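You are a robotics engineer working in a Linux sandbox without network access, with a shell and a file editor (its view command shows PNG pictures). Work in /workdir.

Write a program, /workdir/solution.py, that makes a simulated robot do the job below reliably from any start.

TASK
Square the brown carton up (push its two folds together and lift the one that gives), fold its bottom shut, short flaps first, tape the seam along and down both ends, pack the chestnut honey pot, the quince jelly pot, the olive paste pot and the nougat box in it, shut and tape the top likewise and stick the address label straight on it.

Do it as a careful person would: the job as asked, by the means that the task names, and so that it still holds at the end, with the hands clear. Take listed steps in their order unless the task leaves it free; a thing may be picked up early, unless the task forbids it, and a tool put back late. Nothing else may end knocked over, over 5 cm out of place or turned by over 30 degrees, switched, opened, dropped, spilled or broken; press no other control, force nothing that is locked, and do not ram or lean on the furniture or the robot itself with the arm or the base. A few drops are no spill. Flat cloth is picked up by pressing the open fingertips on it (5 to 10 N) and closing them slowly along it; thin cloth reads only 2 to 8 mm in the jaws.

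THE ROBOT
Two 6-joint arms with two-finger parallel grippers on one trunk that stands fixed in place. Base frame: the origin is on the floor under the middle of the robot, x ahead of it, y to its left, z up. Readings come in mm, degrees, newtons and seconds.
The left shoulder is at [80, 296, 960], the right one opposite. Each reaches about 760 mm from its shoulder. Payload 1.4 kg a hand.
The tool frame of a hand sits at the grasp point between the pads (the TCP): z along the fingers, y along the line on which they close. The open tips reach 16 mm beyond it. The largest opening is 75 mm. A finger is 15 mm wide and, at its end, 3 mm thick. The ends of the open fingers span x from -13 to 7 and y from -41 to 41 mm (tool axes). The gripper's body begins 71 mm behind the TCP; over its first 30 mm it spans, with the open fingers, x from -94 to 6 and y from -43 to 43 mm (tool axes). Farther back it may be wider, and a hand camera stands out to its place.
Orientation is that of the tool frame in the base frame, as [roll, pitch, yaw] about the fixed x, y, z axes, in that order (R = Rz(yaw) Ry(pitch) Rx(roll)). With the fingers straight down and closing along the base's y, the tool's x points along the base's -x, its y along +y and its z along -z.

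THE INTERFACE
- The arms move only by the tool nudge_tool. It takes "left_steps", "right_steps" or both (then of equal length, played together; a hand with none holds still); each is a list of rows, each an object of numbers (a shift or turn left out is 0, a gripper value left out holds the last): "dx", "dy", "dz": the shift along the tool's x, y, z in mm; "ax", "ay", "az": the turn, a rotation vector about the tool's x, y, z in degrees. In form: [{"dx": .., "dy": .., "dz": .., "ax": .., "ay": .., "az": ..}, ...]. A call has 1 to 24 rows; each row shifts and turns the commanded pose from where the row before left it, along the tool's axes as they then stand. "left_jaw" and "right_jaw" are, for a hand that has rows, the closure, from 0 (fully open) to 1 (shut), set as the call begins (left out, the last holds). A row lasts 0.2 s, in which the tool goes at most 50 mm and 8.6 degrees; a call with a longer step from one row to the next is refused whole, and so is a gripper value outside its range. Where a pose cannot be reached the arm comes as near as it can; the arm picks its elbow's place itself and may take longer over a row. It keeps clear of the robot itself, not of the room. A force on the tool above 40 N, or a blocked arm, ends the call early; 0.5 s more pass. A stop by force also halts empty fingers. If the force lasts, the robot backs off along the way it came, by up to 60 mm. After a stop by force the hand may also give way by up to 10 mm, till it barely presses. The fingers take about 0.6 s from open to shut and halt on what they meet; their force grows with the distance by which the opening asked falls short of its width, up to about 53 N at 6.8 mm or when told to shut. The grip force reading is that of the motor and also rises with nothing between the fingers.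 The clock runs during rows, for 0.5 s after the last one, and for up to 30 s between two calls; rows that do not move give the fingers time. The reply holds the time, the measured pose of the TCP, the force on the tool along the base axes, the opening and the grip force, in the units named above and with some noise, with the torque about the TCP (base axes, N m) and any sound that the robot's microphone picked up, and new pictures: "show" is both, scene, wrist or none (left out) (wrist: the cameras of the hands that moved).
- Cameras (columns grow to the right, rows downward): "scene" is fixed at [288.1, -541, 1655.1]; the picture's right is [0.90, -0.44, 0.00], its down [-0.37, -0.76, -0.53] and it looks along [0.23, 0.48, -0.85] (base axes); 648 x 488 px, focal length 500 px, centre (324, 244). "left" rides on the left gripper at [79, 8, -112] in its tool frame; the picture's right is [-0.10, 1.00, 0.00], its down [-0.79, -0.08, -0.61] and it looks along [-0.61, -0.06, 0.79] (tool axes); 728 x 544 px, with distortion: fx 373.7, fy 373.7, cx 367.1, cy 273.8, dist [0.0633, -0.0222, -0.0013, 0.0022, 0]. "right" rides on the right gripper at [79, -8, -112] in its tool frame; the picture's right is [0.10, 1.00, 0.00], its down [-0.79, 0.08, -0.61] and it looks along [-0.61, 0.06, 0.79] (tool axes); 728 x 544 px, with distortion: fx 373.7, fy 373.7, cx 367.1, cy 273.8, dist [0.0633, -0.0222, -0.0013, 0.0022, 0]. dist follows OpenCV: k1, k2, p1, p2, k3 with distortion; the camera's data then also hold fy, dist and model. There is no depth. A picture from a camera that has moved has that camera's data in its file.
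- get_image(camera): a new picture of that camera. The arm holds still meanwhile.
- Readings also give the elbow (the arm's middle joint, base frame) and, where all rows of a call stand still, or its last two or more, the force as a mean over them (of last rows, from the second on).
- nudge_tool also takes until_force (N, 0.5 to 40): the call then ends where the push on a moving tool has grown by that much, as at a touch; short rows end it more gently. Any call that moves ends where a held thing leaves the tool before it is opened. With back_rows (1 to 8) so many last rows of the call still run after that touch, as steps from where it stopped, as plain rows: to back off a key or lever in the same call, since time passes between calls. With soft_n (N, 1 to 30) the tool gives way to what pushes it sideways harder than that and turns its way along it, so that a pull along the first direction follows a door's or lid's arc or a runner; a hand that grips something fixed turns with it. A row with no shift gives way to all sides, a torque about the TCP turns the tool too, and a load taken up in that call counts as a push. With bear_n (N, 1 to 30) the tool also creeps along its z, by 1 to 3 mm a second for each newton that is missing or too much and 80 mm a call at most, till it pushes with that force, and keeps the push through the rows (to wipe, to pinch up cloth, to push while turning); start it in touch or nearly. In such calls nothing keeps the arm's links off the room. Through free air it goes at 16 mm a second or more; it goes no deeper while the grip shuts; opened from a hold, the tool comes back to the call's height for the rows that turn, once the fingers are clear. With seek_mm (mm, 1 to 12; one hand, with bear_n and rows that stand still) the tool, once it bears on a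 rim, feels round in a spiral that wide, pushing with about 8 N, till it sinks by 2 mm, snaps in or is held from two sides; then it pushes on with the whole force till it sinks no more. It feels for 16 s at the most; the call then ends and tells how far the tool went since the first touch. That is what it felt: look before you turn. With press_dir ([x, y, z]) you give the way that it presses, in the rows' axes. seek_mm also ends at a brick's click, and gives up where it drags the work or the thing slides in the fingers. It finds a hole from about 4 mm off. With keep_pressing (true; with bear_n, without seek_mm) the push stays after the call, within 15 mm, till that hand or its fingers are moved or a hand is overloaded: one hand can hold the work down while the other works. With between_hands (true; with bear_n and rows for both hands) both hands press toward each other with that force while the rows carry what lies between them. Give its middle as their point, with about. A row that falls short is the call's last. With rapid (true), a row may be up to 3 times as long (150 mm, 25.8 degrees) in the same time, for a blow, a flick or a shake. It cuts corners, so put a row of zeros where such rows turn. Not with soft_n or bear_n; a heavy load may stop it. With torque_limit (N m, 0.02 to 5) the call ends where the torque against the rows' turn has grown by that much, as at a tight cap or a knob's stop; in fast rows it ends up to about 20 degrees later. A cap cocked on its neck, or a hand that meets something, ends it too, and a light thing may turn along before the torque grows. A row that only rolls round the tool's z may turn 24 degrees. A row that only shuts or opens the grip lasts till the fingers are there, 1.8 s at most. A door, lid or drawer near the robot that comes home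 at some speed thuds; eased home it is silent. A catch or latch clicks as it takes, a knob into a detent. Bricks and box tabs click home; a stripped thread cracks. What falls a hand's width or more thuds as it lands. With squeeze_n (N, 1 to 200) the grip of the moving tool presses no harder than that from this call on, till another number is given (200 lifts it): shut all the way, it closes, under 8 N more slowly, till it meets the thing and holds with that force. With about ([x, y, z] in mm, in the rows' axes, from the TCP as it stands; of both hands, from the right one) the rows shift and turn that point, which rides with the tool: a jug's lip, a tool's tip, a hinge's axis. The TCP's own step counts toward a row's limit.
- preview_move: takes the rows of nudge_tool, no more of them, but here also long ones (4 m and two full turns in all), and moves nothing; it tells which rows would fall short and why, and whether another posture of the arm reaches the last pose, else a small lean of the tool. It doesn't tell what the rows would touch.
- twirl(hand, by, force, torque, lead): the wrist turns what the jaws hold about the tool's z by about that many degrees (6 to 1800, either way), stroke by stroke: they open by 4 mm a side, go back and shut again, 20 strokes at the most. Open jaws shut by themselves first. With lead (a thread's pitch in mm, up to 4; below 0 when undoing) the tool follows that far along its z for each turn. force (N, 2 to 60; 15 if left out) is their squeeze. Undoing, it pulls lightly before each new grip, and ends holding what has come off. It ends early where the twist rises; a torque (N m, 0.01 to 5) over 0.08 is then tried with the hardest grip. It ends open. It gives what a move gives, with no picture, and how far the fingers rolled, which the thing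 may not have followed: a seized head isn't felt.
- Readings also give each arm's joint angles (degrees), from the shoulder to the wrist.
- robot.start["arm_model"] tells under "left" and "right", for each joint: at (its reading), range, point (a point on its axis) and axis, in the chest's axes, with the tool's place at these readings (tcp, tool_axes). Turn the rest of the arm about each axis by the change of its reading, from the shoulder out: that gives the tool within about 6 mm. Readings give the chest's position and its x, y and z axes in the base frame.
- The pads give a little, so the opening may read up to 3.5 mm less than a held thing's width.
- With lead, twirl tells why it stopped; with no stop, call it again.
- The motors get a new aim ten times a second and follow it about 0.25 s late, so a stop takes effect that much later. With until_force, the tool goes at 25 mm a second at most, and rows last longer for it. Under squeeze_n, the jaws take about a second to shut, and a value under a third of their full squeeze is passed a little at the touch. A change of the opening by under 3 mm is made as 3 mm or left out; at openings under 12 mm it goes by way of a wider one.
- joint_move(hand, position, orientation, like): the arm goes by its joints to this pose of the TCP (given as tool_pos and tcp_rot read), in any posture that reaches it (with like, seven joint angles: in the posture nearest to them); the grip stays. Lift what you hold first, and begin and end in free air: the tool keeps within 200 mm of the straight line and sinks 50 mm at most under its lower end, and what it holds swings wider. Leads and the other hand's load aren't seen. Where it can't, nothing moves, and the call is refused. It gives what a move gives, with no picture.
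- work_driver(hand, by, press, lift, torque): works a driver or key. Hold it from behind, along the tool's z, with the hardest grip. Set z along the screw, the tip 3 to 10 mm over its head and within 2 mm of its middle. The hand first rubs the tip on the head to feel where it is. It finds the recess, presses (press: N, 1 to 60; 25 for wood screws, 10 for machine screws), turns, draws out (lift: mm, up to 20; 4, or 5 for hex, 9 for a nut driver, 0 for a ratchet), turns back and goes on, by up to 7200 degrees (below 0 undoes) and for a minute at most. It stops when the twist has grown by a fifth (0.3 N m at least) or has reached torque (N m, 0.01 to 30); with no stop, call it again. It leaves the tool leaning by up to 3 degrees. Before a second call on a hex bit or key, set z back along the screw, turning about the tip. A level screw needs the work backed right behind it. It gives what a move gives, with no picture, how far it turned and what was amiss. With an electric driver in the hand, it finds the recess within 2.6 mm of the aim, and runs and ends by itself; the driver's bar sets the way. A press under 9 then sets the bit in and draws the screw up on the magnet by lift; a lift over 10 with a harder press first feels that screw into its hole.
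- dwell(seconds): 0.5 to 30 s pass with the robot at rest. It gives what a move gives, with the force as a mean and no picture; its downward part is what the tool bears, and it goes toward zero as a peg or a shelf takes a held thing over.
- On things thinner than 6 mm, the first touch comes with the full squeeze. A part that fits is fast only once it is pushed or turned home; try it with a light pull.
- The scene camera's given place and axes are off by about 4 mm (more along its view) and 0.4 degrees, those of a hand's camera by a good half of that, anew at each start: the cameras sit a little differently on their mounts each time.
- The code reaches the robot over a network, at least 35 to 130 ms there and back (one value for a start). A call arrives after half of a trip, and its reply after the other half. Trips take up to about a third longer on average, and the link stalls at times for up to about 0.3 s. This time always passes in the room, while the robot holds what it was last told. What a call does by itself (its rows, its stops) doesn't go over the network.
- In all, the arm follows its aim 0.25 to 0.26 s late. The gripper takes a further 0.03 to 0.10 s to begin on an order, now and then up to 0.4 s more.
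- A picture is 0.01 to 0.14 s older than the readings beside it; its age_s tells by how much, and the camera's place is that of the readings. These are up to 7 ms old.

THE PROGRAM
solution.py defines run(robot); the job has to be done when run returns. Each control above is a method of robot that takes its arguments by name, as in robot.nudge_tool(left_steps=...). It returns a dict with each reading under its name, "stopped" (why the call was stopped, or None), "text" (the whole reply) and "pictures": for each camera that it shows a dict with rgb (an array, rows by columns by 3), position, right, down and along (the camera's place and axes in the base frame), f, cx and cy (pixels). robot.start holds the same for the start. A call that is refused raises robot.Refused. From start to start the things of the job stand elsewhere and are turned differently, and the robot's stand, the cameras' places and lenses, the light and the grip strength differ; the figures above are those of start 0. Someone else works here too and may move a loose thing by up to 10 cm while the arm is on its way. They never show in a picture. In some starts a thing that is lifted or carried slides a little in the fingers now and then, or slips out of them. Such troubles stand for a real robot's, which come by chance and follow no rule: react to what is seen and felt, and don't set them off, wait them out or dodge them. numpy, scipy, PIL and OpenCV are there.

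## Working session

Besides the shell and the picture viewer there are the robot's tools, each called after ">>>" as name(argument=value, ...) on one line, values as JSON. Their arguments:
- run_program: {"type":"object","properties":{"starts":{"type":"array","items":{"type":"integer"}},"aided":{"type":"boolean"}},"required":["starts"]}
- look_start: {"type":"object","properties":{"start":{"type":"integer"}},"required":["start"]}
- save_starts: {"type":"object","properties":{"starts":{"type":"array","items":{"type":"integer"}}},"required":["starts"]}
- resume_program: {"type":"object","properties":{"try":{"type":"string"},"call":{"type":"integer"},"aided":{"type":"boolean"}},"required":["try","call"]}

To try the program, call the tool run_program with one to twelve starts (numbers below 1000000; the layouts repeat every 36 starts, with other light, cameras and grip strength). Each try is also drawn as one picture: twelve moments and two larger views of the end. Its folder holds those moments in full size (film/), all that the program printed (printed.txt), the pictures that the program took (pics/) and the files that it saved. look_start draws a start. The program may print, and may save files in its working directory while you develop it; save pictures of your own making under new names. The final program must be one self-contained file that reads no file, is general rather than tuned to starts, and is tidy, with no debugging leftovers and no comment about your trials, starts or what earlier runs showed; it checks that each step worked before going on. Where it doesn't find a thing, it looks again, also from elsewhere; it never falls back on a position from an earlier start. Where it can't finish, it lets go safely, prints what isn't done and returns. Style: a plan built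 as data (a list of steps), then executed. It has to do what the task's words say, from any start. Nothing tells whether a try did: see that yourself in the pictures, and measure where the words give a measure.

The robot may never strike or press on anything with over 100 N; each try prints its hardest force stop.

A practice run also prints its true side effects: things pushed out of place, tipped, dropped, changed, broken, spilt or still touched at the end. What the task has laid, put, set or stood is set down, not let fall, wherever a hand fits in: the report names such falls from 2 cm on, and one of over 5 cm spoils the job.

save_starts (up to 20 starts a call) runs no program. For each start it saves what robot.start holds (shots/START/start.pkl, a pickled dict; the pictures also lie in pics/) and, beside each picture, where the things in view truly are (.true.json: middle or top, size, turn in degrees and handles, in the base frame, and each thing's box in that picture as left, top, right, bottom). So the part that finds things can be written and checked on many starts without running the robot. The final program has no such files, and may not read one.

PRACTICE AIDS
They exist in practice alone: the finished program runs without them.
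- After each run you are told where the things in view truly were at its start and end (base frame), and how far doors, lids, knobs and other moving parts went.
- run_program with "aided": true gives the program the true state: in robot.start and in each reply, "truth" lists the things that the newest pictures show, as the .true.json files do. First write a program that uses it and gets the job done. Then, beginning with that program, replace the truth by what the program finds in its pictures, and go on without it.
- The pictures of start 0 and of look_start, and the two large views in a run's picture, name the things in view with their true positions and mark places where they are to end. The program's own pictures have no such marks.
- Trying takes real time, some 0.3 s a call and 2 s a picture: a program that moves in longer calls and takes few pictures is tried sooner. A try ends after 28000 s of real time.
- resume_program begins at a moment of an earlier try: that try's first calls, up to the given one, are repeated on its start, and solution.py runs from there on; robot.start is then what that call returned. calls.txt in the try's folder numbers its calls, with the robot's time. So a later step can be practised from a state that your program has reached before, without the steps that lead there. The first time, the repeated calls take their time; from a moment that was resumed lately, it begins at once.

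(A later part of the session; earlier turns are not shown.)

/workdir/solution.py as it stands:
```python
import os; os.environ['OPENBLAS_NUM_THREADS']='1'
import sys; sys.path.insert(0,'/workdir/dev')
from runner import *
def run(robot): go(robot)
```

```bash
cd /workdir && for r in 010 011 012 013; do echo "=== $r"; cat runs/${r}_*/solution.py | cut -c1-260; cut -c1-170 runs/${r}_*/printed.txt | tail -32; done
```

```text
=== 010
import sys; sys.path.insert(0,'/workdir/dev')
from dv import *
def run(robot):
    job=begin(robot); t=time.process_time()
    job.survey(); f=job.fit
    print(job.carton.spot(),f.quality,f.doubt,f.extra,len(job.views),time.process_time()-t)
    dump(dict(views=job.views,truth=job.rig.robot.truth,spot=job.carton.spot()),'survey.pkl'); save(job,'survey')
[355.8 -77.5   3.2] 0.9903961584633854 [1.3 1.5 0.3] [ 2.7 -0.1  0.3 -0.5  2.9  0.8 -1.7  0.6  1.1  2.4  0.1  2.6 -1.6  1.3 -1.5 -0.1  0.5 -0.1] 11 1.426837787
== survey call 26 t50.5
=== 011
import sys; sys.path.insert(0,'/workdir/dev')
from dv import *
def run(robot):
    job=restore(robot,'010_start5','survey'); rig=job.rig
    truth_things(job)
    x,y,yaw=job.carton.spot(); F=flat_pose(x,y,yaw); top,u=F[:3,0],F[:3,1]; o=F[:3,3]
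    def lean(h,t): return axes(-Z*cos(t)+u*SIDE[h]*sin(t),-top)
    L0=tip_pose(o+u*128,lean(LEFT,15)); R0=tip_pose(o-u*290,lean(RIGHT,45))
    for h,T in ((LEFT,L0),(RIGHT,R0)):
        rig.grip(h,0,hold=1)
        print(h,rig[h].reach(T),rig.clearance(h,rig[h].reach(T)[0],skip=('table',)))
        rig.travel(h,shifted(T,Z*50))
    rig.move({LEFT:shifted(L0,Z*10),RIGHT:shifted(R0,Z*10)},hold=1); rep(job,LEFT); rep(job,RIGHT)
    for dz in (2,-3,-7):
        rig.move({LEFT:shifted(L0,Z*dz),RIGHT:shifted(R0,Z*dz)},hold=1); rep(job,LEFT,dz); rep(job,RIGHT,dz)
    state(job,'down',cams=('left','right'))
    save(job,'down')
    def both(th,s,tl,r,extra=0):
        hinge=o-u*(110+s)+Z*3
        return tip_pose(o+u*(113-s-extra)-Z*3,lean(LEFT,tl)),tip_pose(hinge+r*(-u*cos(th)+Z*sin(th)),lean(RIGHT,45))
    def go(ps,tag):
        rig.move({LEFT:[p[0] for p in ps],RIGHT:[p[1] for p in ps]},step=8,hold=1); rep(job,LEFT,tag); rep(job,RIGHT,tag); state(job,tag)
    go([both(-2,0,15,157,3)],'push')
    go([both(3,0,15,152,3)],'lift')
    go([both(10,2,15,148,3),both(20,6,15,144,3)],'20')
    go([both(th,80*(1-cos(th)),15+(th-20)/2,140,0) for th in (30,40,50,60)],'60')
    go([both(th,80*(1-cos(th)),40,138,0) for th in (70,80,88)],'90')
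    save(job,'sq')
    rig.move({LEFT:shifted(rig[LEFT].goal,u*20),RIGHT:shifted(rig[RIGHT].goal,-u*60)},step=8,hold=3); state(job,'free')
    robot.dwell(seconds=10); state(job,'later')
left (array([ 31.4,  43.3, 107.2,  20.9,  77.7,  35.5]), np.float64(66.59955905675312)) 9.280396354894641
right (array([-28. ,  62.9,  82.2,  62.4,  52.8, -40.6]), np.float64(25.641274673292273)) 17.19157750995309
 l p[348.5  57.  745.3] lag[-1.1 -2.9 -0.9] [-0.5  0.2  0.5] F[-0.3 -0.2  1.7] w0.0 q[ 31  42 107  23  78  35]
 r p[ 369.9 -378.3  744.2] lag[ 1.9  0.6 -3.6] [ 0.3 -0.9  0.2] F[-3.5  3.2  1.4] w0.0 q[-28  61  83  64  53 -40]
2 l p[348.2  56.1 738.5] lag[-0.8 -2.  -2. ] [-0.4  0.3  0.5] F[-0.1  0.6  1.9] w0.0 q[ 31  43 107  22  78  35]
2 r p[ 370.7 -375.8  738.5] lag[ 1.1 -1.9 -5.9] [-1.  -0.2 -0. ] F[-3.1  3.6  6.6] w0.0 q[-28  62  82  64  52 -41]
-3 l p[347.4  56.4 734.3] lag[-0.  -2.3 -2.9] [-0.3 -0.   0.4] F[-3.3  2.8  6.9] w0.0 q[ 31  43 107  21  78  35]
-3 r p[ 371.2 -375.1  733.6] lag[ 0.6 -2.6 -6. ] [-1.   0.1 -0.1] F[-2.4  1.6  2.8] w0.0 q[-28  63  82  63  52 -41]
-7 l p[346.4  56.  733.2] lag[ 1.  -1.8 -5.7] [-0.  -0.4  0.4] F[-1.2  4.5 13.3] w0.0 q[ 31  44 107  21  77  35]
-7 r p[ 371.6 -376.3  727.3] lag[ 0.3 -1.4 -3.7] [-0.5  0.3  0. ] F[-2.3  1.5  1.3] w0.0 q[-28  63  82  62  52 -41]
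down #36 | fB0 lB0 rB-0 C[368, -72, 722] y-85 t0 lw2 bT0 lT0 rT-0
== down call 36 t63.4
push l p[345.8  53.2 734. ] lag[  2.6 -17.1  -2.5] [-3.5 -0.4  1.4] F[-1.4 10.5 10.7] w0.0 q[ 33  44 104  25  80  35]
push r p[ 368.1 -358.8  728. ] lag[2.4 4.1 0.2] [ 0.6 -0.2 -0.4] F[ 2.6 -5.2  2. ] w0.0 q[-26  61  87  58  52 -38]
push #38 | bB0 fB0 lB0 rB-0 C[368, -72, 722] y-85 t0 lw2 bT0 fT0 lT0
lift l p[345.8  53.2 734. ] lag[  2.6 -17.1  -2.5] [-3.5 -0.4  1.4] F[-1.4  9.8 12.1] w0.0 q[ 33  44 104  25  80  35]
lift r p[ 368.2 -352.9  738.2] lag[2.  3.4 3.4] [ 0.9  0.1 -0.7] F[ 2.8 -1.5 -2. ] w0.0 q[-25  58  89  57  52 -37]
lift #40 | bB0 fB0 lB0 rB-0 C[368, -68, 724] y-85 t1 lw2 bT0 fT0 lT0
20 l p[345.4  52.  733.7] lag[  3.3 -21.9  -2.2] [-5.  -0.4  1.6] F[ 0.5 12.6 16.9] w0.0 q[ 34  45 103  26  82  36]
20 r p[ 369.1 -341.7  779.2] lag[0.6 2.6 3.6] [ 1.1  0.4 -0.5] F[ 0.9 -1.1 -2.3] w0.0 q[-23  51  92  60  52 -35]
20 #42 | bB0 fB0 lB0 rB-0 C[367, -58, 736] y-85 t7 lw2 bT0 fT0 lT0
  STOP#43 stopped in row 9 (left hand): the force on the tool passed its limit at 42 N (the readings are from after the 
60 l p[346.1  51.  734.2] lag[0. 0. 0.] [0. 0. 0.] F[-2.4  2.2  3.6] w0.0 q[ 30  43 109  18  74  35]
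60 r p[ 367.4 -325.5  824.6] lag[0. 0. 0.] [0. 0. 0.] F[-2.5  0.3  1. ] w0.0 q[-21  44  94  65  51 -33]
60 #44 | bB0 fB0 lB0 rB-0 C[368, -66, 722] y-85 t0 lw2 bT0 fT0 lT0
  STOP#45 stopped in row 6 (left hand): the force on the tool passed its limit at 46 N (the readings are from after the 
90 l p[345.6  50.9 733.9] lag[0. 0. 0.] [0. 0. 0.] F[-1.8  4.3  6.6] w0.0 q[ 29  43 110  15  71  35]
90 r p[ 367.8 -315.3  838.1] lag[0. 0. 0.] [0. 0. 0.] F[-3.7  1.4  0.8] w0.0 q[-20  41  95  65  50 -32]
90 #46 | bB0 fB0 lB0 rB-0 C[368, -66, 722] y-85 t0 lw2 bT0 fT0 lT0
== sq call 46 t73.2
free #48 | fB0 lB0 rB-0 C[368, -66, 722] y-85 t0 lw2 bT0 fT0 lT0
later #49 | fB0 lB0 rB-0 C[368, -66, 722] y-85 t0 lw2 bT0 fT0 lT0
=== 012
import sys; sys.path.insert(0,'/workdir/dev')
from dv import *
def run(robot):
    job=restore(robot,'010_start5','survey'); rig=job.rig
    truth_things(job)
    x,y,yaw=job.carton.spot(); F=flat_pose(x,y,yaw); top,u=F[:3,0],F[:3,1]; o=F[:3,3]
    def lean(h,t): return axes(-Z*cos(t)+u*SIDE[h]*sin(t),-top)
    L0=tip_pose(o+u*122,lean(LEFT,12)); R0=tip_pose(o-u*285,lean(RIGHT,45))
    for h,T in ((LEFT,L0),(RIGHT,R0)):
        rig.grip(h,0,hold=1)
        rig.travel(h,shifted(T,Z*50))
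    rig.move({LEFT:shifted(L0,Z*8),RIGHT:shifted(R0,Z*8)},hold=1)
    print(rig.touch({LEFT:-Z,RIGHT:-Z},35)); rep(job,LEFT); rep(job,RIGHT)
    zr=place(rig[RIGHT].tool,TIP)[2]; print('tip z',place(rig[LEFT].tool,TIP),place(rig[RIGHT].tool,TIP))
    save(job,'down')
    rig.move({LEFT:shifted(rig[LEFT].goal,Z*2),RIGHT:shifted(rig[RIGHT].tool,Z*2)},hold=1); rep(job,LEFT); rep(job,RIGHT)
    print(rig.touch({RIGHT:u},50,4)); rep(job,LEFT); rep(job,RIGHT); state(job,'met')
    p0=place(rig[RIGHT].tool,TIP); hinge=p0+u*160; hinge[2]=zr
    def go(ths,r,tag):
        rig.move({RIGHT:[tip_pose(hinge+r*(-u*cos(th)+Z*sin(th)),lean(RIGHT,45)) for th in ths]},step=8,hold=1); rep(job,LEFT,tag); rep(job,RIGHT,tag); state(job,tag)
    go([2],150,'push'); go([7],146,'lift'); go([15,25],142,'25'); go([35,45],140,'45')
    save(job,'half')
['carton', 'chestnut honey pot', 'quince jelly pot', 'olive paste pot', 'nougat box']
['left', 'right']
 l p[348.5  49.5 733.5] lag[-0.7 -2.2 -5.8] [-0.3  0.   0.3] F[-1.   3.  10.7] w0.0 q[ 33  45 104  25  81  36]
 r p[ 370.1 -371.6  726.6] lag[ 1.4 -1.1 -7.9] [-0.6 -0.9  0.5] F[-2.8 -0.9  7.3] w0.0 q[-27  63  83  62  52 -40]
tip z [349.7  46.6 718.8] [ 370.4 -360.8  716. ]
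== down call 39 t67.6
 l p[348.5  49.4 733.9] lag[-0.7 -2.1 -4.2] [-0.2  0.   0.3] F[1.5 2.3 9.9] w0.0 q[ 33  45 104  25  80  36]
 r p[ 370.4 -371.5  728.2] lag[-0.3 -0.   0.4] [-0.   0.3  0.2] F[ 1.7 -1.6 -1.9] w0.0 q[-28  63  83  61  52 -40]
['right']
 l p[348.5  49.5 733.9] lag[-0.7 -2.2 -4.2] [-0.2  0.   0.3] F[1.1 2.5 8.4] w0.0 q[ 33  45 104  25  80  36]
 r p[ 365.4 -339.9  728.1] lag[ 2.2 12.3  0.4] [ 2.5  0.4 -1.3] F[  2.2 -12.4   7.5] w0.0 q[-23  58  92  53  53 -35]
met #52 | bB0 fB0 lB0 rB-0 lw2 bT0 fT0 lT0
push l p[348.6  49.4 733.9] lag[-0.8 -2.1 -4.2] [-0.2  0.   0.3] F[ 2.   2.4 10.1] w0.0 q[ 33  45 104  25  80  36]
push r p[ 364.9 -340.4  728.7] lag[-0.3 10.2  3.2] [ 2.5  0.7 -0.8] F[ 3.1 -9.5  2.9] w0.0 q[-23  57  94  51  53 -35]
push #54 | bB0 fB0 lB0 rB-0 lw2 bT0 fT0 lT0
lift l p[348.5  49.4 733.9] lag[-0.7 -2.1 -4.2] [-0.2  0.   0.3] F[1.1 3.5 8.4] w0.0 q[ 33  45 104  25  80  36]
lift r p[ 365.9 -340.   733.4] lag[-1.6 14.8 11.1] [ 4.4  2.  -1.9] F[ 2.5 -9.6 -2.2] w0.0 q[-22  55  96  50  54 -34]
lift #56 | bB0 fB0 lB0 rB-0 lw2 bT0 fT0 lT0
25 l p[348.4  49.8 734. ] lag[-0.6 -2.4 -4.3] [-0.3 -0.2  0. ] F[1.1 3.9 8.4] w0.0 q[ 33  45 104  25  80  37]
25 r p[ 372.6 -335.5  768.4] lag[-9.2 26.5 18.2] [ 7.3  4.7 -3. ] F[  3.1 -14.2  -1.1] w0.0 q[-20  47  98  51  55 -33]
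25 #58 | bB0 fB-0 lB0 rB-0 lw2 bT0 fT-0 lT0
45 l p[348.3  52.5 733.8] lag[-0.5 -5.2 -4.1] [-0.8 -0.4 -0.2] F[ 1.8  5.5 11.3] w0.0 q[ 33  45 104  25  81  37]
45 r p[ 374.  -324.9  798.2] lag[-12.3  45.5  27.4] [13.3  5.9 -5.1] F[  3.6 -23.9   1.8] w0.0 q[-16  39 101  50  60 -29]
45 #60 | bB0 fB-0 lB0 rB-0 lw2 bT0 fT-0 lT0
== half call 60 t85.3
=== 013
import sys; sys.path.insert(0,'/workdir/dev')
from dv import *
def run(robot):
    job=restore(robot,'012_start5','down'); rig=job.rig
    x,y,yaw=job.carton.spot(); F=flat_pose(x,y,yaw); top,u=F[:3,0],F[:3,1]; o=F[:3,3]
    rig.move({LEFT:shifted(rig[LEFT].goal,Z*2),RIGHT:shifted(rig[RIGHT].tool,Z*2)},hold=1)
    rig.shift(RIGHT,u*44,step=6,hold=1)
    for k in range(7):
        s=rig.shift(RIGHT,u*8,step=4,hold=2); rep(job,LEFT); rep(job,RIGHT); state(job,k)
        if s or rig.robot.truth['brown carton left wall']['now']>15: break
    rig.picture(LEFT); rig.picture(RIGHT)
 l p[348.7  49.9 734. ] lag[-0.9 -2.6 -4.3] [-0.2  0.   0.3] F[1.1 2.3 7.2] w0.0 q[ 33  45 104  25  80  36]
 r p[ 362.7 -338.2  727.5] lag[ 4.5 18.6  1. ] [ 4.1 -0.  -1.8] F[  1.1 -18.8  12.5] w0.0 q[-22  57  94  52  54 -33]
0 #43 | bB0 fB0 lB0 rB-0 lw2 bT0 fT0 lT0
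 l p[348.7  50.  734. ] lag[-0.9 -2.7 -4.3] [-0.3 -0.   0.3] F[0.4 3.3 8.1] w0.0 q[ 33  45 104  25  81  36]
 r p[ 361.3 -335.8  727.2] lag[ 5.4 24.2  1.3] [ 5.7 -0.3 -2.4] F[  1.4 -24.1  16.8] w0.0 q[-21  56  95  51  55 -32]
1 #45 | bB0 fB0 lB0 rB-0 lw2 bT0 fT0 lT0
 l p[348.6  50.3 734. ] lag[-0.8 -2.9 -4.3] [-0.3 -0.1  0.3] F[1.1 3.  6.9] w0.0 q[ 33  45 104  25  80  36]
 r p[ 361.2 -334.4  726.8] lag[ 5.1 30.7  1.8] [ 7.4 -0.2 -2.8] F[  2.5 -28.6  22.4] w0.0 q[-20  55  96  49  57 -31]
2 #47 | bB0 fB0 lB0 rB-0 lw2 bT0 fT0 lT0
  STOP#48 stopped in row 3 (right hand): the force on the tool passed its limit at 42 N (the readings are from after the
 l p[348.   57.4 734.6] lag[ -0.2 -10.   -4.9] [-1.9 -0.3  0.3] F[2.6 4.7 8.6] w0.0 q[ 33  44 104  26  82  36]
 r p[ 363.  -333.5  729.1] lag[0. 0. 0.] [0. 0. 0.] F[-1.  -0.6  6. ] w0.0 q[-20  54  97  48  57 -30]
3 #49 | bB0 fB-0 lB0 rB-0 lw2 bT0 fT0 lT0
```

```bash
cd /workdir && for r in 014 015; do echo "=== $r"; cat runs/${r}_*/solution.py | cut -c1-240 | tail -n +3; cut -c1-150 runs/${r}_*/printed.txt | tail -36; done; for r in 016 017 018 019; do echo "=== $r"; cat runs/${r}_*/solution.py | cut -c1-200| tail -n +4 | head -14; done
```

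```text
=== 014
def run(robot):
    job=restore(robot,'012_start5','half'); rig=job.rig
    x,y,yaw=job.carton.spot(); F=flat_pose(x,y,yaw); top,u=F[:3,0],F[:3,1]; o=F[:3,3]
    rig.picture(LEFT)
    for k in range(7):
        s=rig.shift(RIGHT,u*7-Z*4,step=4,hold=2); rep(job,LEFT); rep(job,RIGHT); state(job,k)
        if s or rig.robot.truth['brown carton left wall']['now']>15: break
    rig.picture(LEFT); rig.picture(RIGHT)
 l p[347.6  55.2 734.1] lag[ 0.2 -7.8 -4.5] [-1.6 -0.4 -0.2] F[ 1.7  6.8 13.4] w0.0 q[ 33  45 104  26  81  37]
 r p[ 373.9 -321.5  793.6] lag[-12.5  49.1  28.1] [14.4  6.  -5.3] F[  3.7 -24.7   3.1] w0.0 q[-15  39 103  49  61 -28]
0 #63 | bB0 fB-0 lB0 rB-0 C[369, -50, 740] y-84 t10 lw2 bT0 fT-0 lT0
 l p[346.9  59.  733.9] lag[  0.9 -11.6  -4.2] [-2.5 -0.6 -0.2] F[ 2.4  8.4 15.1] w0.0 q[ 33  45 104  26  82  36]
 r p[ 374.9 -317.5  788.7] lag[-13.9  52.1  28.9] [15.4  6.3 -5.3] F[  4.4 -25.5   2.4] w0.0 q[-14  38 104  46  62 -27]
1 #65 | bB0 fB-0 lB0 rB-0 C[369, -46, 739] y-84 t9 lw2 bT0 fT-0 lT0
 l p[345.9  63.1 734. ] lag[  1.8 -15.7  -4.3] [-3.7 -0.6 -0.2] F[ 1.9 10.  16.9] w0.0 q[ 33  44 104  27  83  36]
 r p[ 375.  -313.3  783.3] lag[-14.5  54.9  30.3] [16.4  6.5 -5.6] F[  4.  -25.5   1.6] w0.0 q[-13  38 105  44  63 -26]
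2 #67 | bB0 fB-0 lB0 rB-0 C[368, -41, 737] y-84 t8 lw2 bT0 fT-0 lT0
 l p[345.3  67.8 733.9] lag[  2.5 -20.4  -4.2] [-4.9 -0.8 -0. ] F[ 1.9 10.7 17.6] w0.0 q[ 32  44 104  28  84  36]
 r p[ 376.  -308.2  778.9] lag[-15.8  56.8  30.8] [16.9  6.7 -5.4] F[  4.4 -26.7   2.1] w0.0 q[-12  38 106  42  63 -25]
3 #69 | bB0 fB-0 lB0 rB-0 C[368, -36, 736] y-83 t7 lw2 bT0 fT-0 lT0
 l p[343.7  72.8 733.7] lag[  4.1 -25.5  -4. ] [-6.1 -0.9  0.2] F[ 1.7 11.4 19.4] w0.0 q[ 32  44 104  29  85  35]
 r p[ 376.4 -303.   774. ] lag[-16.6  58.6  31.7] [17.6  7.  -5.4] F[  4.3 -27.2   2.5] w0.0 q[-11  38 107  40  63 -23]
4 #71 | bB0 fB-0 lB0 rB-0 C[367, -31, 734] y-83 t6 lw2 bT0 fT-0 lT0
 l p[342.2  77.5 733.5] lag[  5.6 -30.2  -3.8] [-7.4 -1.1  0.5] F[ 2.7 12.7 20.7] w0.0 q[ 32  44 104  30  86  35]
 r p[ 376.6 -297.8  768.9] lag[-17.2  60.4  32.7] [18.2  7.3 -5.3] F[  4.5 -28.3   0.8] w0.0 q[-10  39 108  38  64 -22]
5 #73 | bB0 fB-0 lB0 rB-0 C[366, -26, 733] y-83 t6 lw2 bT0 fT-0 lT0
 l p[340.6  82.  733.7] lag[  7.2 -34.6  -4. ] [-8.6 -1.3  0.7] F[ 1.8 13.5 22. ] w0.0 q[ 32  44 104  31  87  35]
 r p[ 377.3 -292.6  764.9] lag[-18.4  62.1  32.8] [19.   7.5 -5.1] F[  4.  -27.5   2.4] w0.0 q[ -9  39 109  36  64 -21]
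6 #75 | bB0 fB-0 lB0 rB-0 C[365, -21, 731] y-82 t5 lw2 bT0 fT-0 lT0
=== 015
def run(robot):
    job=restore(robot,'012_start5','half'); rig=job.rig
    x,y,yaw=job.carton.spot(); F=flat_pose(x,y,yaw); top,u=F[:3,0],F[:3,1]; o=F[:3,3]
    for k in range(9):
        s=rig.move({RIGHT:shifted(rig[RIGHT].goal,u*5),LEFT:shifted(rig[LEFT].goal,-u*6+Z*0.5)},step=3,hold=6); rep(job,LEFT); rep(job,RIGHT); rig.picture('scene'); print(rig.robot.truth['brown carton left wall']['now'])
        if s or rig.robot.truth['brown carton left wall']['now']>15: break
    state(job,'end',cams=('left','right'))
 l p[346.8  58.9 734. ] lag[  1.3 -17.5  -3.8] [-3.9 -0.6  0.2] F[ 0.1 10.3 14. ] w0.0 q[ 33  45 103  28  83  36]
 r p[ 372.1 -317.1  799.9] lag[-10.6  42.8  25.7] [12.9  5.3 -4.8] F[  3.  -21.3   1.4] w0.0 q[-15  38 102  50  60 -28]
2.1
 l p[345.6  61.3 734.1] lag[  2.9 -25.9  -3.4] [-6.  -0.7  0.4] F[-0.2 12.5 15.2] w0.0 q[ 34  45 102  30  85  37]
 r p[ 371.6 -313.2  800.1] lag[-10.5  43.8  25.6] [13.3  5.  -4.8] F[  4.  -22.    1.7] w0.0 q[-15  38 103  50  60 -27]
2.1
 l p[344.1  64.  734. ] lag[  4.7 -34.6  -2.8] [-8.4 -0.8  0.9] F[ 0.1 15.5 18.5] w0.0 q[ 34  46 100  32  87  37]
 r p[ 370.3 -309.3  800.4] lag[-9.4 44.9 25.2] [13.4  5.  -4.8] F[  4.5 -23.3   2.3] w0.0 q[-14  37 104  49  60 -26]
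2.1
 l p[342.6  65.8 733.9] lag[  6.5 -42.4  -2.2] [-10.7  -0.9   1.4] F[ 1.2 17.7 17.8] w0.0 q[35 46 99 34 89 37]
 r p[ 370.8 -306.5  798. ] lag[-10.2  47.1  27.6] [14.4  5.2 -5. ] F[  5.  -23.9   2.2] w0.0 q[-13  37 104  48  61 -25]
2.1
 l p[340.9  67.6 734.4] lag[  8.6 -50.2  -2.3] [-12.4  -1.    1.8] F[ 0.3 19.2 16.9] w0.0 q[35 47 98 36 90 37]
 r p[ 371.4 -303.4  798.4] lag[-11.1  49.   27.2] [14.6  5.2 -4.9] F[  3.5 -23.5   3.9] w0.0 q[-13  37 105  47  61 -24]
2.1
 l p[338.2  70.4 734.3] lag[ 11.6 -58.9  -1.6] [-14.7  -1.5   2.5] F[ 0.1 20.7 17. ] w0.0 q[36 48 97 38 92 37]
 r p[ 373.8 -299.2  796.8] lag[-13.7  49.8  28.8] [14.9  5.9 -4.8] F[  4.8 -26.1   1.9] w0.0 q[-12  36 105  46  61 -24]
2.1
 l p[336.4  71.6 734.7] lag[ 13.8 -66.2  -1.5] [-16.5  -1.8   3. ] F[-0.6 22.4 16.7] w0.0 q[37 48 96 40 93 37]
 r p[ 374.9 -296.2  796.3] lag[-15.2  51.8  29.3] [15.7  6.4 -4.8] F[  5.6 -28.    3. ] w0.0 q[-11  36 106  44  62 -23]
2.1
 l p[332.4  74.2 735.2] lag[ 18.1 -74.7  -1.5] [-18.6  -2.6   3.5] F[-1.2 24.8 13.4] w0.0 q[37 49 95 42 94 37]
 r p[ 377.1 -291.6  795.6] lag[-17.6  52.2  30. ] [15.9  6.8 -4.6] F[  4.7 -27.3   2.4] w0.0 q[-10  36 106  43  62 -22]
2.1
 l p[328.5  76.6 736. ] lag[ 22.4 -83.2  -1.9] [-20.7  -3.7   4.1] F[-4.2 27.1 10. ] w0.0 q[38 50 93 45 95 38]
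 r p[ 378.4 -287.8  795.4] lag[-19.3  53.4  30.3] [16.4  7.6 -4.6] F[  4.9 -27.4   2.4] w0.0 q[-10  35 107  42  62 -21]
2.1
end #80 | bB0 lB0 rB-0 C[356, -20, 741] y-80 t10 lw2 bT0 fT-0 lT0
=== 016
    job=begin(robot); rig=job.rig; job.survey(); print(job.carton.spot(),job.fit.extra,rig.robot.truth['brown carton']); save(job,'survey')
    dump(dict(views=job.views,truth=job.rig.robot.truth,spot=job.carton.spot()),'survey.pkl')
    truth_things(job)
    x,y,yaw=job.carton.spot(); F=flat_pose(x,y,yaw); top,u=F[:3,0],F[:3,1]; o=F[:3,3]
    def lean(h,t): return axes(-Z*cos(t)+u*SIDE[h]*sin(t),-top)
    L0=tip_pose(o+u*122,lean(LEFT,35)); R0=tip_pose(o-u*282,lean(RIGHT,35))
    for h,T in ((LEFT,L0),(RIGHT,R0)):
        rig.grip(h,0,hold=1); print(rig[h].reach(T),rig.clearance(h,rig[h].reach(T)[0],skip=('table','carton')))
        rig.travel(h,shifted(T,Z*50))
    rig.move({LEFT:shifted(L0,Z*8),RIGHT:shifted(R0,Z*8)},hold=1)
    print(rig.touch({LEFT:-Z,RIGHT:-Z},35)); rep(job,LEFT); rep(job,RIGHT)
    job.z0={h:place(rig[h].tool,TIP)[2] for h in HANDS}; print(job.z0)
    state(job,'down',cams=('left','right'),gun=True)
    save(job,'down')
=== 017
    job=restore(robot,'010_start5','survey'); rig=job.rig
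    truth_things(job)
    x,y,yaw=job.carton.spot(); F=flat_pose(x,y,yaw); top,u=F[:3,0],F[:3,1]; o=F[:3,3]-top*15
    def lean(h,t): return axes(-Z*cos(t)+u*SIDE[h]*sin(t),-top)
    L0=tip_pose(o+u*118,lean(LEFT,26)); R0=tip_pose(o-u*282,lean(RIGHT,40))
    for h,T in ((LEFT,L0),(RIGHT,R0)):
        rig.grip(h,0,hold=1)
        rig.travel(h,shifted(T,Z*50))
    rig.move({LEFT:shifted(L0,Z*5),RIGHT:shifted(R0,Z*3)},hold=1)
    rig.touch({LEFT:-Z,RIGHT:-Z},35)
    want={LEFT:shifted(rig[LEFT].tool,Z*1.8),RIGHT:shifted(rig[RIGHT].tool,Z*6)}
    def servo(n=1,adv=0):
        for _ in range(n):
            e={h:change_between(rig[h].tool,want[h]) for h in HANDS}
=== 018
    job=restore(robot,'010_start5','survey'); rig=job.rig
    truth_things(job)
    x,y,yaw=job.carton.spot(); F=flat_pose(x,y,yaw); top,u=F[:3,0],F[:3,1]; A=F[:3,3]+u*110
    at=lambda s,z,h: A-u*s+top*z+Z*h
    L0=tip_pose(at(235,35,13),axes(-Z*cos(30)-u*sin(30),-top))
    R=axes(-Z*cos(20)+top*sin(20),-u); side=-np.sign(R[:,1]@top)
    R0=pad_pose(at(255,-142,1),R,40,side)
    assert check(job,LEFT,L0,w=0) and check(job,RIGHT,R0,w=40)
    print(rig.clearance(LEFT,rig[LEFT].reach(L0)[0],skip=('table','carton'),other=rig[RIGHT].reach(R0)[0]))
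    rig.grip(LEFT,0,hold=1); rig.grip(RIGHT,40,hold=1)
    rig.travel(RIGHT,shifted(R0,Z*50)); rig.travel(LEFT,shifted(L0,Z*40),margin=10)
    rig.move({LEFT:shifted(L0,Z*5),RIGHT:R0},hold=1); rig.settle({RIGHT:R0})
    rig.touch({LEFT:-Z},30); rig.shift(LEFT,-Z*2); rep(job,LEFT); rep(job,RIGHT)
    state(job,'pin',cams=('right',)); save(job,'pin')
=== 019
    job=restore(robot,'010_start5','survey'); rig=job.rig
    truth_things(job)
    def frame():
        x,y,yaw=job.carton.spot(); F=flat_pose(x,y,yaw); top,u=F[:3,0],F[:3,1]; A=F[:3,3]+u*110
        return top,u,lambda s,z,h: A-u*s+top*z+Z*h
    top,u,at=frame()
    L0=tip_pose(at(195,20,13),axes(-Z*cos(30)+unit(top*.6-u)*sin(30),-top*.6+u))
    assert check(job,LEFT,L0,w=0) and check(job,LEFT,shifted(L0,top*50),w=0)
    rig.grip(LEFT,0,hold=1); rig.grip(RIGHT,40,hold=1)
    rig.travel(LEFT,shifted(L0,Z*40)); rig.move({LEFT:shifted(L0,Z*5)})
    rig.touch({LEFT:-Z},30); rep(job,LEFT); p=rig[LEFT].tool[:3,3]
    rig.shift(LEFT,top*55,step=8); rep(job,LEFT); rig.shift(LEFT,-top*3-Z*2)
    v=rig.look(RIGHT,at(280,-20,10),top*.2-Z,280,0); state(job,'dragged')
    fit=Fit(flat_shape,job.carton.spot()+np.r_[(rig[LEFT].tool[:3,3]-p)[:2],0],(20,20,6),[v],36); print(fit.values,fit.quality)
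```

```bash
cd /workdir && cat dev/ed.py; sed -n 195,310p src/a_geom.py; cat dev/sim.py | head -70
```

```text
def sub(f,a,b,n=1):
    f='/workdir/src/'+f if '/' not in f else f
    s=open(f).read(); assert s.count(a)>=1,(f,a); open(f,'w').write(s.replace(a,b,n))
def cut(f,a,b,new):
    """replace from the start of a up to the start of b (None: end)"""
    f='/workdir/src/'+f if '/' not in f else f
    s=open(f).read(); i=s.index(a); j=len(s) if b is None else s.index(b,i+1); open(f,'w').write(s[:i]+new+s[j:])

def in_turn(states):
    """Blocks that have a frame for each moment, from a list of blocks for each moment."""
    return [Box(np.array([box.frame for box in same]), 2 * same[0].half) for same in zip(*states)]


def block(x, y, z, frame=np.eye(4)):
    """The block that spans these ranges in a frame."""
    spans = np.array([x, y, z], float)
    return Box(frame @ pose(spans.mean(1)), np.abs(spans[:, 1] - spans[:, 0]))


# ---------------------------------------------------------------- the arms

LIMITS = np.array([[-148, 173], [-88, 118], [2, 175], [-88, 88], [2, 178], [-118, 118]], float)
UPPER_ARM, FOREARM, WRIST_DROP = 264.0, vec(245, 0, 60), 74.0
WRIST_TO_TOOL = vec(44, 0, 166.4)
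TIP, TIP_HALF = vec(0, 0, 14), vec(7.5, 1.5, 2)
GIVE, STICK = 3.28 / vec(150, 150, 150, 18, 10, 10), vec(0.1, 0.25, 0.2, 1.1, 0.6, 0.55)
TRUNK = [block((-80, 160), (-432, 432), (818, 873)), block((-90, 0), (-45, 45), (0, 1700))]


def shoulder_axis(hand):
    return vec(60, -300 * SIDE[hand], 960)


def chain(hand, q):
    """Tool frame, and the places along the arm from the shoulder to the wrist's motor."""
    q, side = np.asarray(q, float), SIDE[hand]
    base = spin(2, side * q[..., 0])
    shoulder = shoulder_axis(hand) + base @ (20 * X)
    elbow = shoulder + base @ spin(1, q[..., 1]) @ (UPPER_ARM * Z)
    forearm = base @ spin(1, q[..., 1] + q[..., 2] - 90)
    knee, joint = elbow + forearm @ (FOREARM * Z), elbow + forearm @ FOREARM
    wrist = base @ spin(1, q[..., 1] + q[..., 2] + q[..., 3] - 180)
    middle = joint - wrist @ (WRIST_DROP * Z)
    tool = wrist @ spin(0, side * (90 - q[..., 4])) @ DOWN @ spin(2, side * q[..., 5])
    motor = middle + wrist @ (58 * X)
    return pose(middle + tool @ WRIST_TO_TOOL, tool), (shoulder, elbow, knee, joint, middle, motor)


def forward(hand, q):
    return chain(hand, q)[0]


def solve(hand, frame):
    """Joint angles for tool frame(s), and the least room in degrees that a joint has left."""
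    side, tool = SIDE[hand], frame[..., :3, :3]
    middle = frame[..., :3, 3] - tool @ WRIST_TO_TOOL - shoulder_axis(hand)
    heading = atan2(middle[..., 1], middle[..., 0])
    local = spin(2, -heading) @ tool
    lean = -np.degrees(np.arcsin(np.clip(local[..., 1, 2], -1, 1)))
    pitch = wrap(atan2(local[..., 0, 2], local[..., 2, 2]) - 135) + 135
    rest = DOWN @ spin(0, lean) @ spin(1, 180 - pitch) @ local
    ahead = norm(middle[..., :2]) - 20 - WRIST_DROP * sin(pitch)
    up = middle[..., 2] - WRIST_DROP * cos(pitch)
    span, fore = np.hypot(ahead, up), norm(FOREARM)
    bend = (span ** 2 - UPPER_ARM ** 2 - fore ** 2) / (2 * UPPER_ARM * fore)
    elbow = np.degrees(np.arccos(np.clip(bend, -1, 1)))
    upper = atan2(ahead, up) - atan2(fore * sin(elbow), UPPER_ARM + fore * cos(elbow))
    elbow = elbow + atan2(FOREARM[2], FOREARM[0])
    q = np.stack([side * heading, upper, elbow, pitch - upper - elbow, 90 + side * lean,
                  side * atan2(rest[..., 1, 0], rest[..., 0, 0])], -1)
    room = np.minimum(q - LIMITS[:, 0], LIMITS[:, 1] - q).min(-1)
    return q, np.minimum(room, (0.975 - bend) * 200)


def sag(q):
    """How far play and give let the links hang below what the motors read."""
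    forearm, wrist = q[..., 1] + q[..., 2] - 90, q[..., 1:4].sum(-1) - 180
    fourth = -sin(wrist) * (1.03 + 0.6 * sin(q[..., 4]))
    third = fourth + 5.04 * cos(forearm) + 1.5 * sin(forearm)
    torques = np.stack([0 * third, third + 8.29 * sin(q[..., 1]), third, fourth, 0.6 * cos(wrist) * cos(q[..., 4]),
                        0 * third], -1)
    return torques * vec(0, .04, .04, .15, .42, 0) + np.tanh(torques / vec(1, 1, 1, .3, .3, 1)) * vec(0, .27, .1, .18, .15, 0)


def rates(hand, q, point):
    """How a point that rides on the tool shifts, and how the tool turns, for a degree of each joint."""
    frames = forward(hand, q + 1e-3 * np.eye(7, 6)) @ pose(point)
    return np.transpose([change_between(frames[6], frame) for frame in frames[:6]]) / 1e-3


def by_tip(point, rotation, tip=TIP):
    """The tool frame that has the fingertips, or another of its points, at this place."""
    return pose(point - (rotation @ np.asarray(tip, float)[..., None])[..., 0], rotation)


def touching(point, normal, rotation, width=0.0):
    """The tool frame whose fingertips just touch a face at this point; the normal points out of the face."""
    stand_off = np.abs((normal[..., None, :] @ rotation)[..., 0, :]) @ (TIP_HALF + width / 2 * Y)
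    return by_tip(point + normal * stand_off[..., None], rotation)


def finger_balls(width):
    """Balls (x, y, z, radius) in the tool frame that cover the fingers."""
    shape = [(4, 1, 12, 4.5), (-4, 1, 12, 4.5), (-2, 2, 0, 8), (-7, 4, -15, 9), (-9, 7, -33, 12), (-27, 5, -33, 9),
             (-10, 12, -55, 14), (-35, 12, -54, 14), (-60, 12, -58, 12), (-81, 12, -63, 11)]
    return np.array([(x, s * (y + width / 2), z, r) for x, y, z, r in shape for s in (-1, 1)])


def body_balls(hand):
    y = -8 * SIDE[hand]
    return np.array([(x, side, -83, 13) for x in (-82, -57, -31, -6) for side in (-32, 0, 32)]
                    + [(-44, 0, z, 30) for z in (-112, -138, -166)] + [(-80, 0, -105, 16), (88, y, -121, 17)]
                    + [(x, y, -126, 8) for x in (0, 18, 36, 54, 70)])


def arm_balls(hand, q, on_tool):
    """Middles (..., n, 3) and radii of balls over the arm's links and over what rides on the tool."""
    tool, (shoulder, elbow, knee, joint, middle, motor) = chain(hand, q)
    links = ([shoulder + (elbow - shoulder) * k for k in (0.5, 0.75, 1)]
             + [knee + (joint - knee) * k for k in (0.15, 0.4, 0.6, 0.8, 1)] + [(joint + middle) / 2, motor])
    riding = on_tool[:, :3] @ np.swapaxes(tool[..., :3, :3], -1, -2) + tool[..., None, :3, 3]
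    radii = np.r_[[38, 38, 48, 44, 36, 36, 36, 40, 34, 33], on_tool[:, 3]]
    return np.concatenate([np.stack(links, -2), riding], -2), radii
"""whole plan on an ideal robot with known layouts: planning failures"""
import sys,io,contextlib,multiprocessing as mp
from dv import *
import dv
WORLDS=pickle.load(open('/workdir/dev/worlds.pkl','rb'))
class Blank:
    pass
class Fake:
    Refused=KeyError
    def __init__(s,start): s.start=start; s.n=0; s.rows=0; s.pics=0
    def reply(s):
        r={'stopped':None,'text':s.__dict__.pop('text',''),'t':0}; s.n+=1
        for h in HANDS:
            r[h+'_tool_pos']=s.T[h][:3,3].tolist(); r[h+'_tcp_rot']=Rotation.from_matrix(s.T[h][:3,:3]).as_euler('xyz',degrees=True).tolist(); r[h+'_width']=s.w[h]; r[h+'_wrist_force']=[0,0,0]; r[h+'_gripper_force']=0
        return r
    def nudge_tool(s,**k):
        s.rows+=max(len(k.get(h+'_steps',[])) for h in HANDS)
        for h in HANDS:
            for r in k.get(h+'_steps',[]):
                d=vec(r['dx'],r['dy'],r['dz']); a=vec(r['ax'],r['ay'],r['az']); assert norm(d)<=50 and norm(a)<=8.6,r
                s.T[h]=s.T[h]@pose(d,turn(a))
            if h+'_jaw' in k:
                s.w[h]=75*(1-k[h+'_jaw'])
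                if k[h+'_jaw']==1 and 'squeeze_n' in k:
                    p=s.job.rig[h].goal[:3,3][None]; d={n:min(b.distance(p)[0] for b in bs) for n,bs in s.job.rig.things.items() if bs}; n=min(d,key=d.get)
                    s.w[h]=0.2 if d[n]>8 else {'gun':21.8,'carton':2.9,NOUGAT:38.7,HONEY:51,OLIVE:51,QUINCE:51}.get(n,.2)
        return s.reply()
    def dwell(s,**k): return s.reply()
class F2:
    def __init__(s,shape,guess,*a,**k): s.values=np.array(guess,float); s.quality=1; s.matched=100; s.doubt=s.values*0
def patch(fake):
    dv.Fit=main.Fit=F2; main.GIVE*=0; main.STICK*=0
    main.Rig.touch=lambda s,ways,far,**k:(s.move({h:shifted(s[h].goal,w*far/4) for h,w in ways.items()}),list(ways))[1]
    main.match=lambda views,marks,frames:np.ones(len(frames))
    def pic(s,c): fake.pics+=1; return Blank()
    main.Rig.picture=pic
    main.spot_gun=lambda *a:fake.job.gun if fake.job.gun is not None else fake.world['gun']
    main.spot_label=lambda *a:fake.world['label']; main.spot_leaflet=lambda *a:fake.world['leaflet']
    main.spot_good=lambda n,*a:fake.job.rig.things[n][0] if n in fake.job.rig.things else good_at(n,*fake.world['goods'][n])
    main.HOOK=lambda *a:None
    main.spot_flat_carton=lambda v:fake.job.carton.spot
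    main.table_edge=lambda v,o,*a:-fake.world['front'] if o[0] else fake.world['side']
    if os.path.exists('/workdir/dev/simx.py'): exec(open('/workdir/dev/simx.py').read(),dict(globals(),fake=fake))
def make(s):
    fake=Fake(pickle.load(open(f'/workdir/shots/{s%36}/start.pkl','rb'))); fake.world=WORLDS[s%36]; patch(fake); job=fake.job=Job(fake); rig=job.rig; rig.random=np.random.default_rng(s)
    fake.T={h:rig[h].aim for h in HANDS}; fake.w={h:75 for h in HANDS}
    rig.things['unknown']=[block((170,1000),(-800,600),(TABLE,TABLE+85)),block((640,1000),(-600,200),(TABLE,1050))]
    for h in HANDS: rig[h].calibrate(rig.random.normal(0,1,17)*ARM_SPREAD*.7); rig.park(h)
    job.keep(Carton(fake.world['spot'])); job.views=[Blank()]; return job
def one(s,plan=None,verbose=False):
    out=io.StringIO(); t=time.time(); msg='ok'
    with contextlib.redirect_stdout(sys.stdout if verbose else out):
        job=make(s); marks=[]
        for name,f,*a in (plan or PLAN[1:int(os.environ.get("UNTIL",99))]):
            print('>>',name,job.rig.robot.n,round(time.time()-t,1))
            try: f(job,*a)
            except Trouble as e:
                msg=f'{name}: {e} @'+'/'.join(x.name for x in traceback.extract_tb(e.__traceback__)[1:-1]); break
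    open(f'/tmp/sim_{s}.txt','w').write(out.getvalue()); rb=job.rig.robot
    return f"{s} {msg} [{rb.n}c {rb.rows}r {rb.pics}p {time.time()-t:.0f}s aside{out.getvalue().count('aside')} b{job.bench.astype(int)} p{job.packing.astype(int)}]"
if __name__=='__main__':
    S=[int(a) for a in sys.argv[1:]] or range(36)
    if len(S)==1: print(one(S[0],verbose=True))
    else:
        with mp.Pool(2) as p:
            for r in p.imap(one,S): print(r,flush=True)
```

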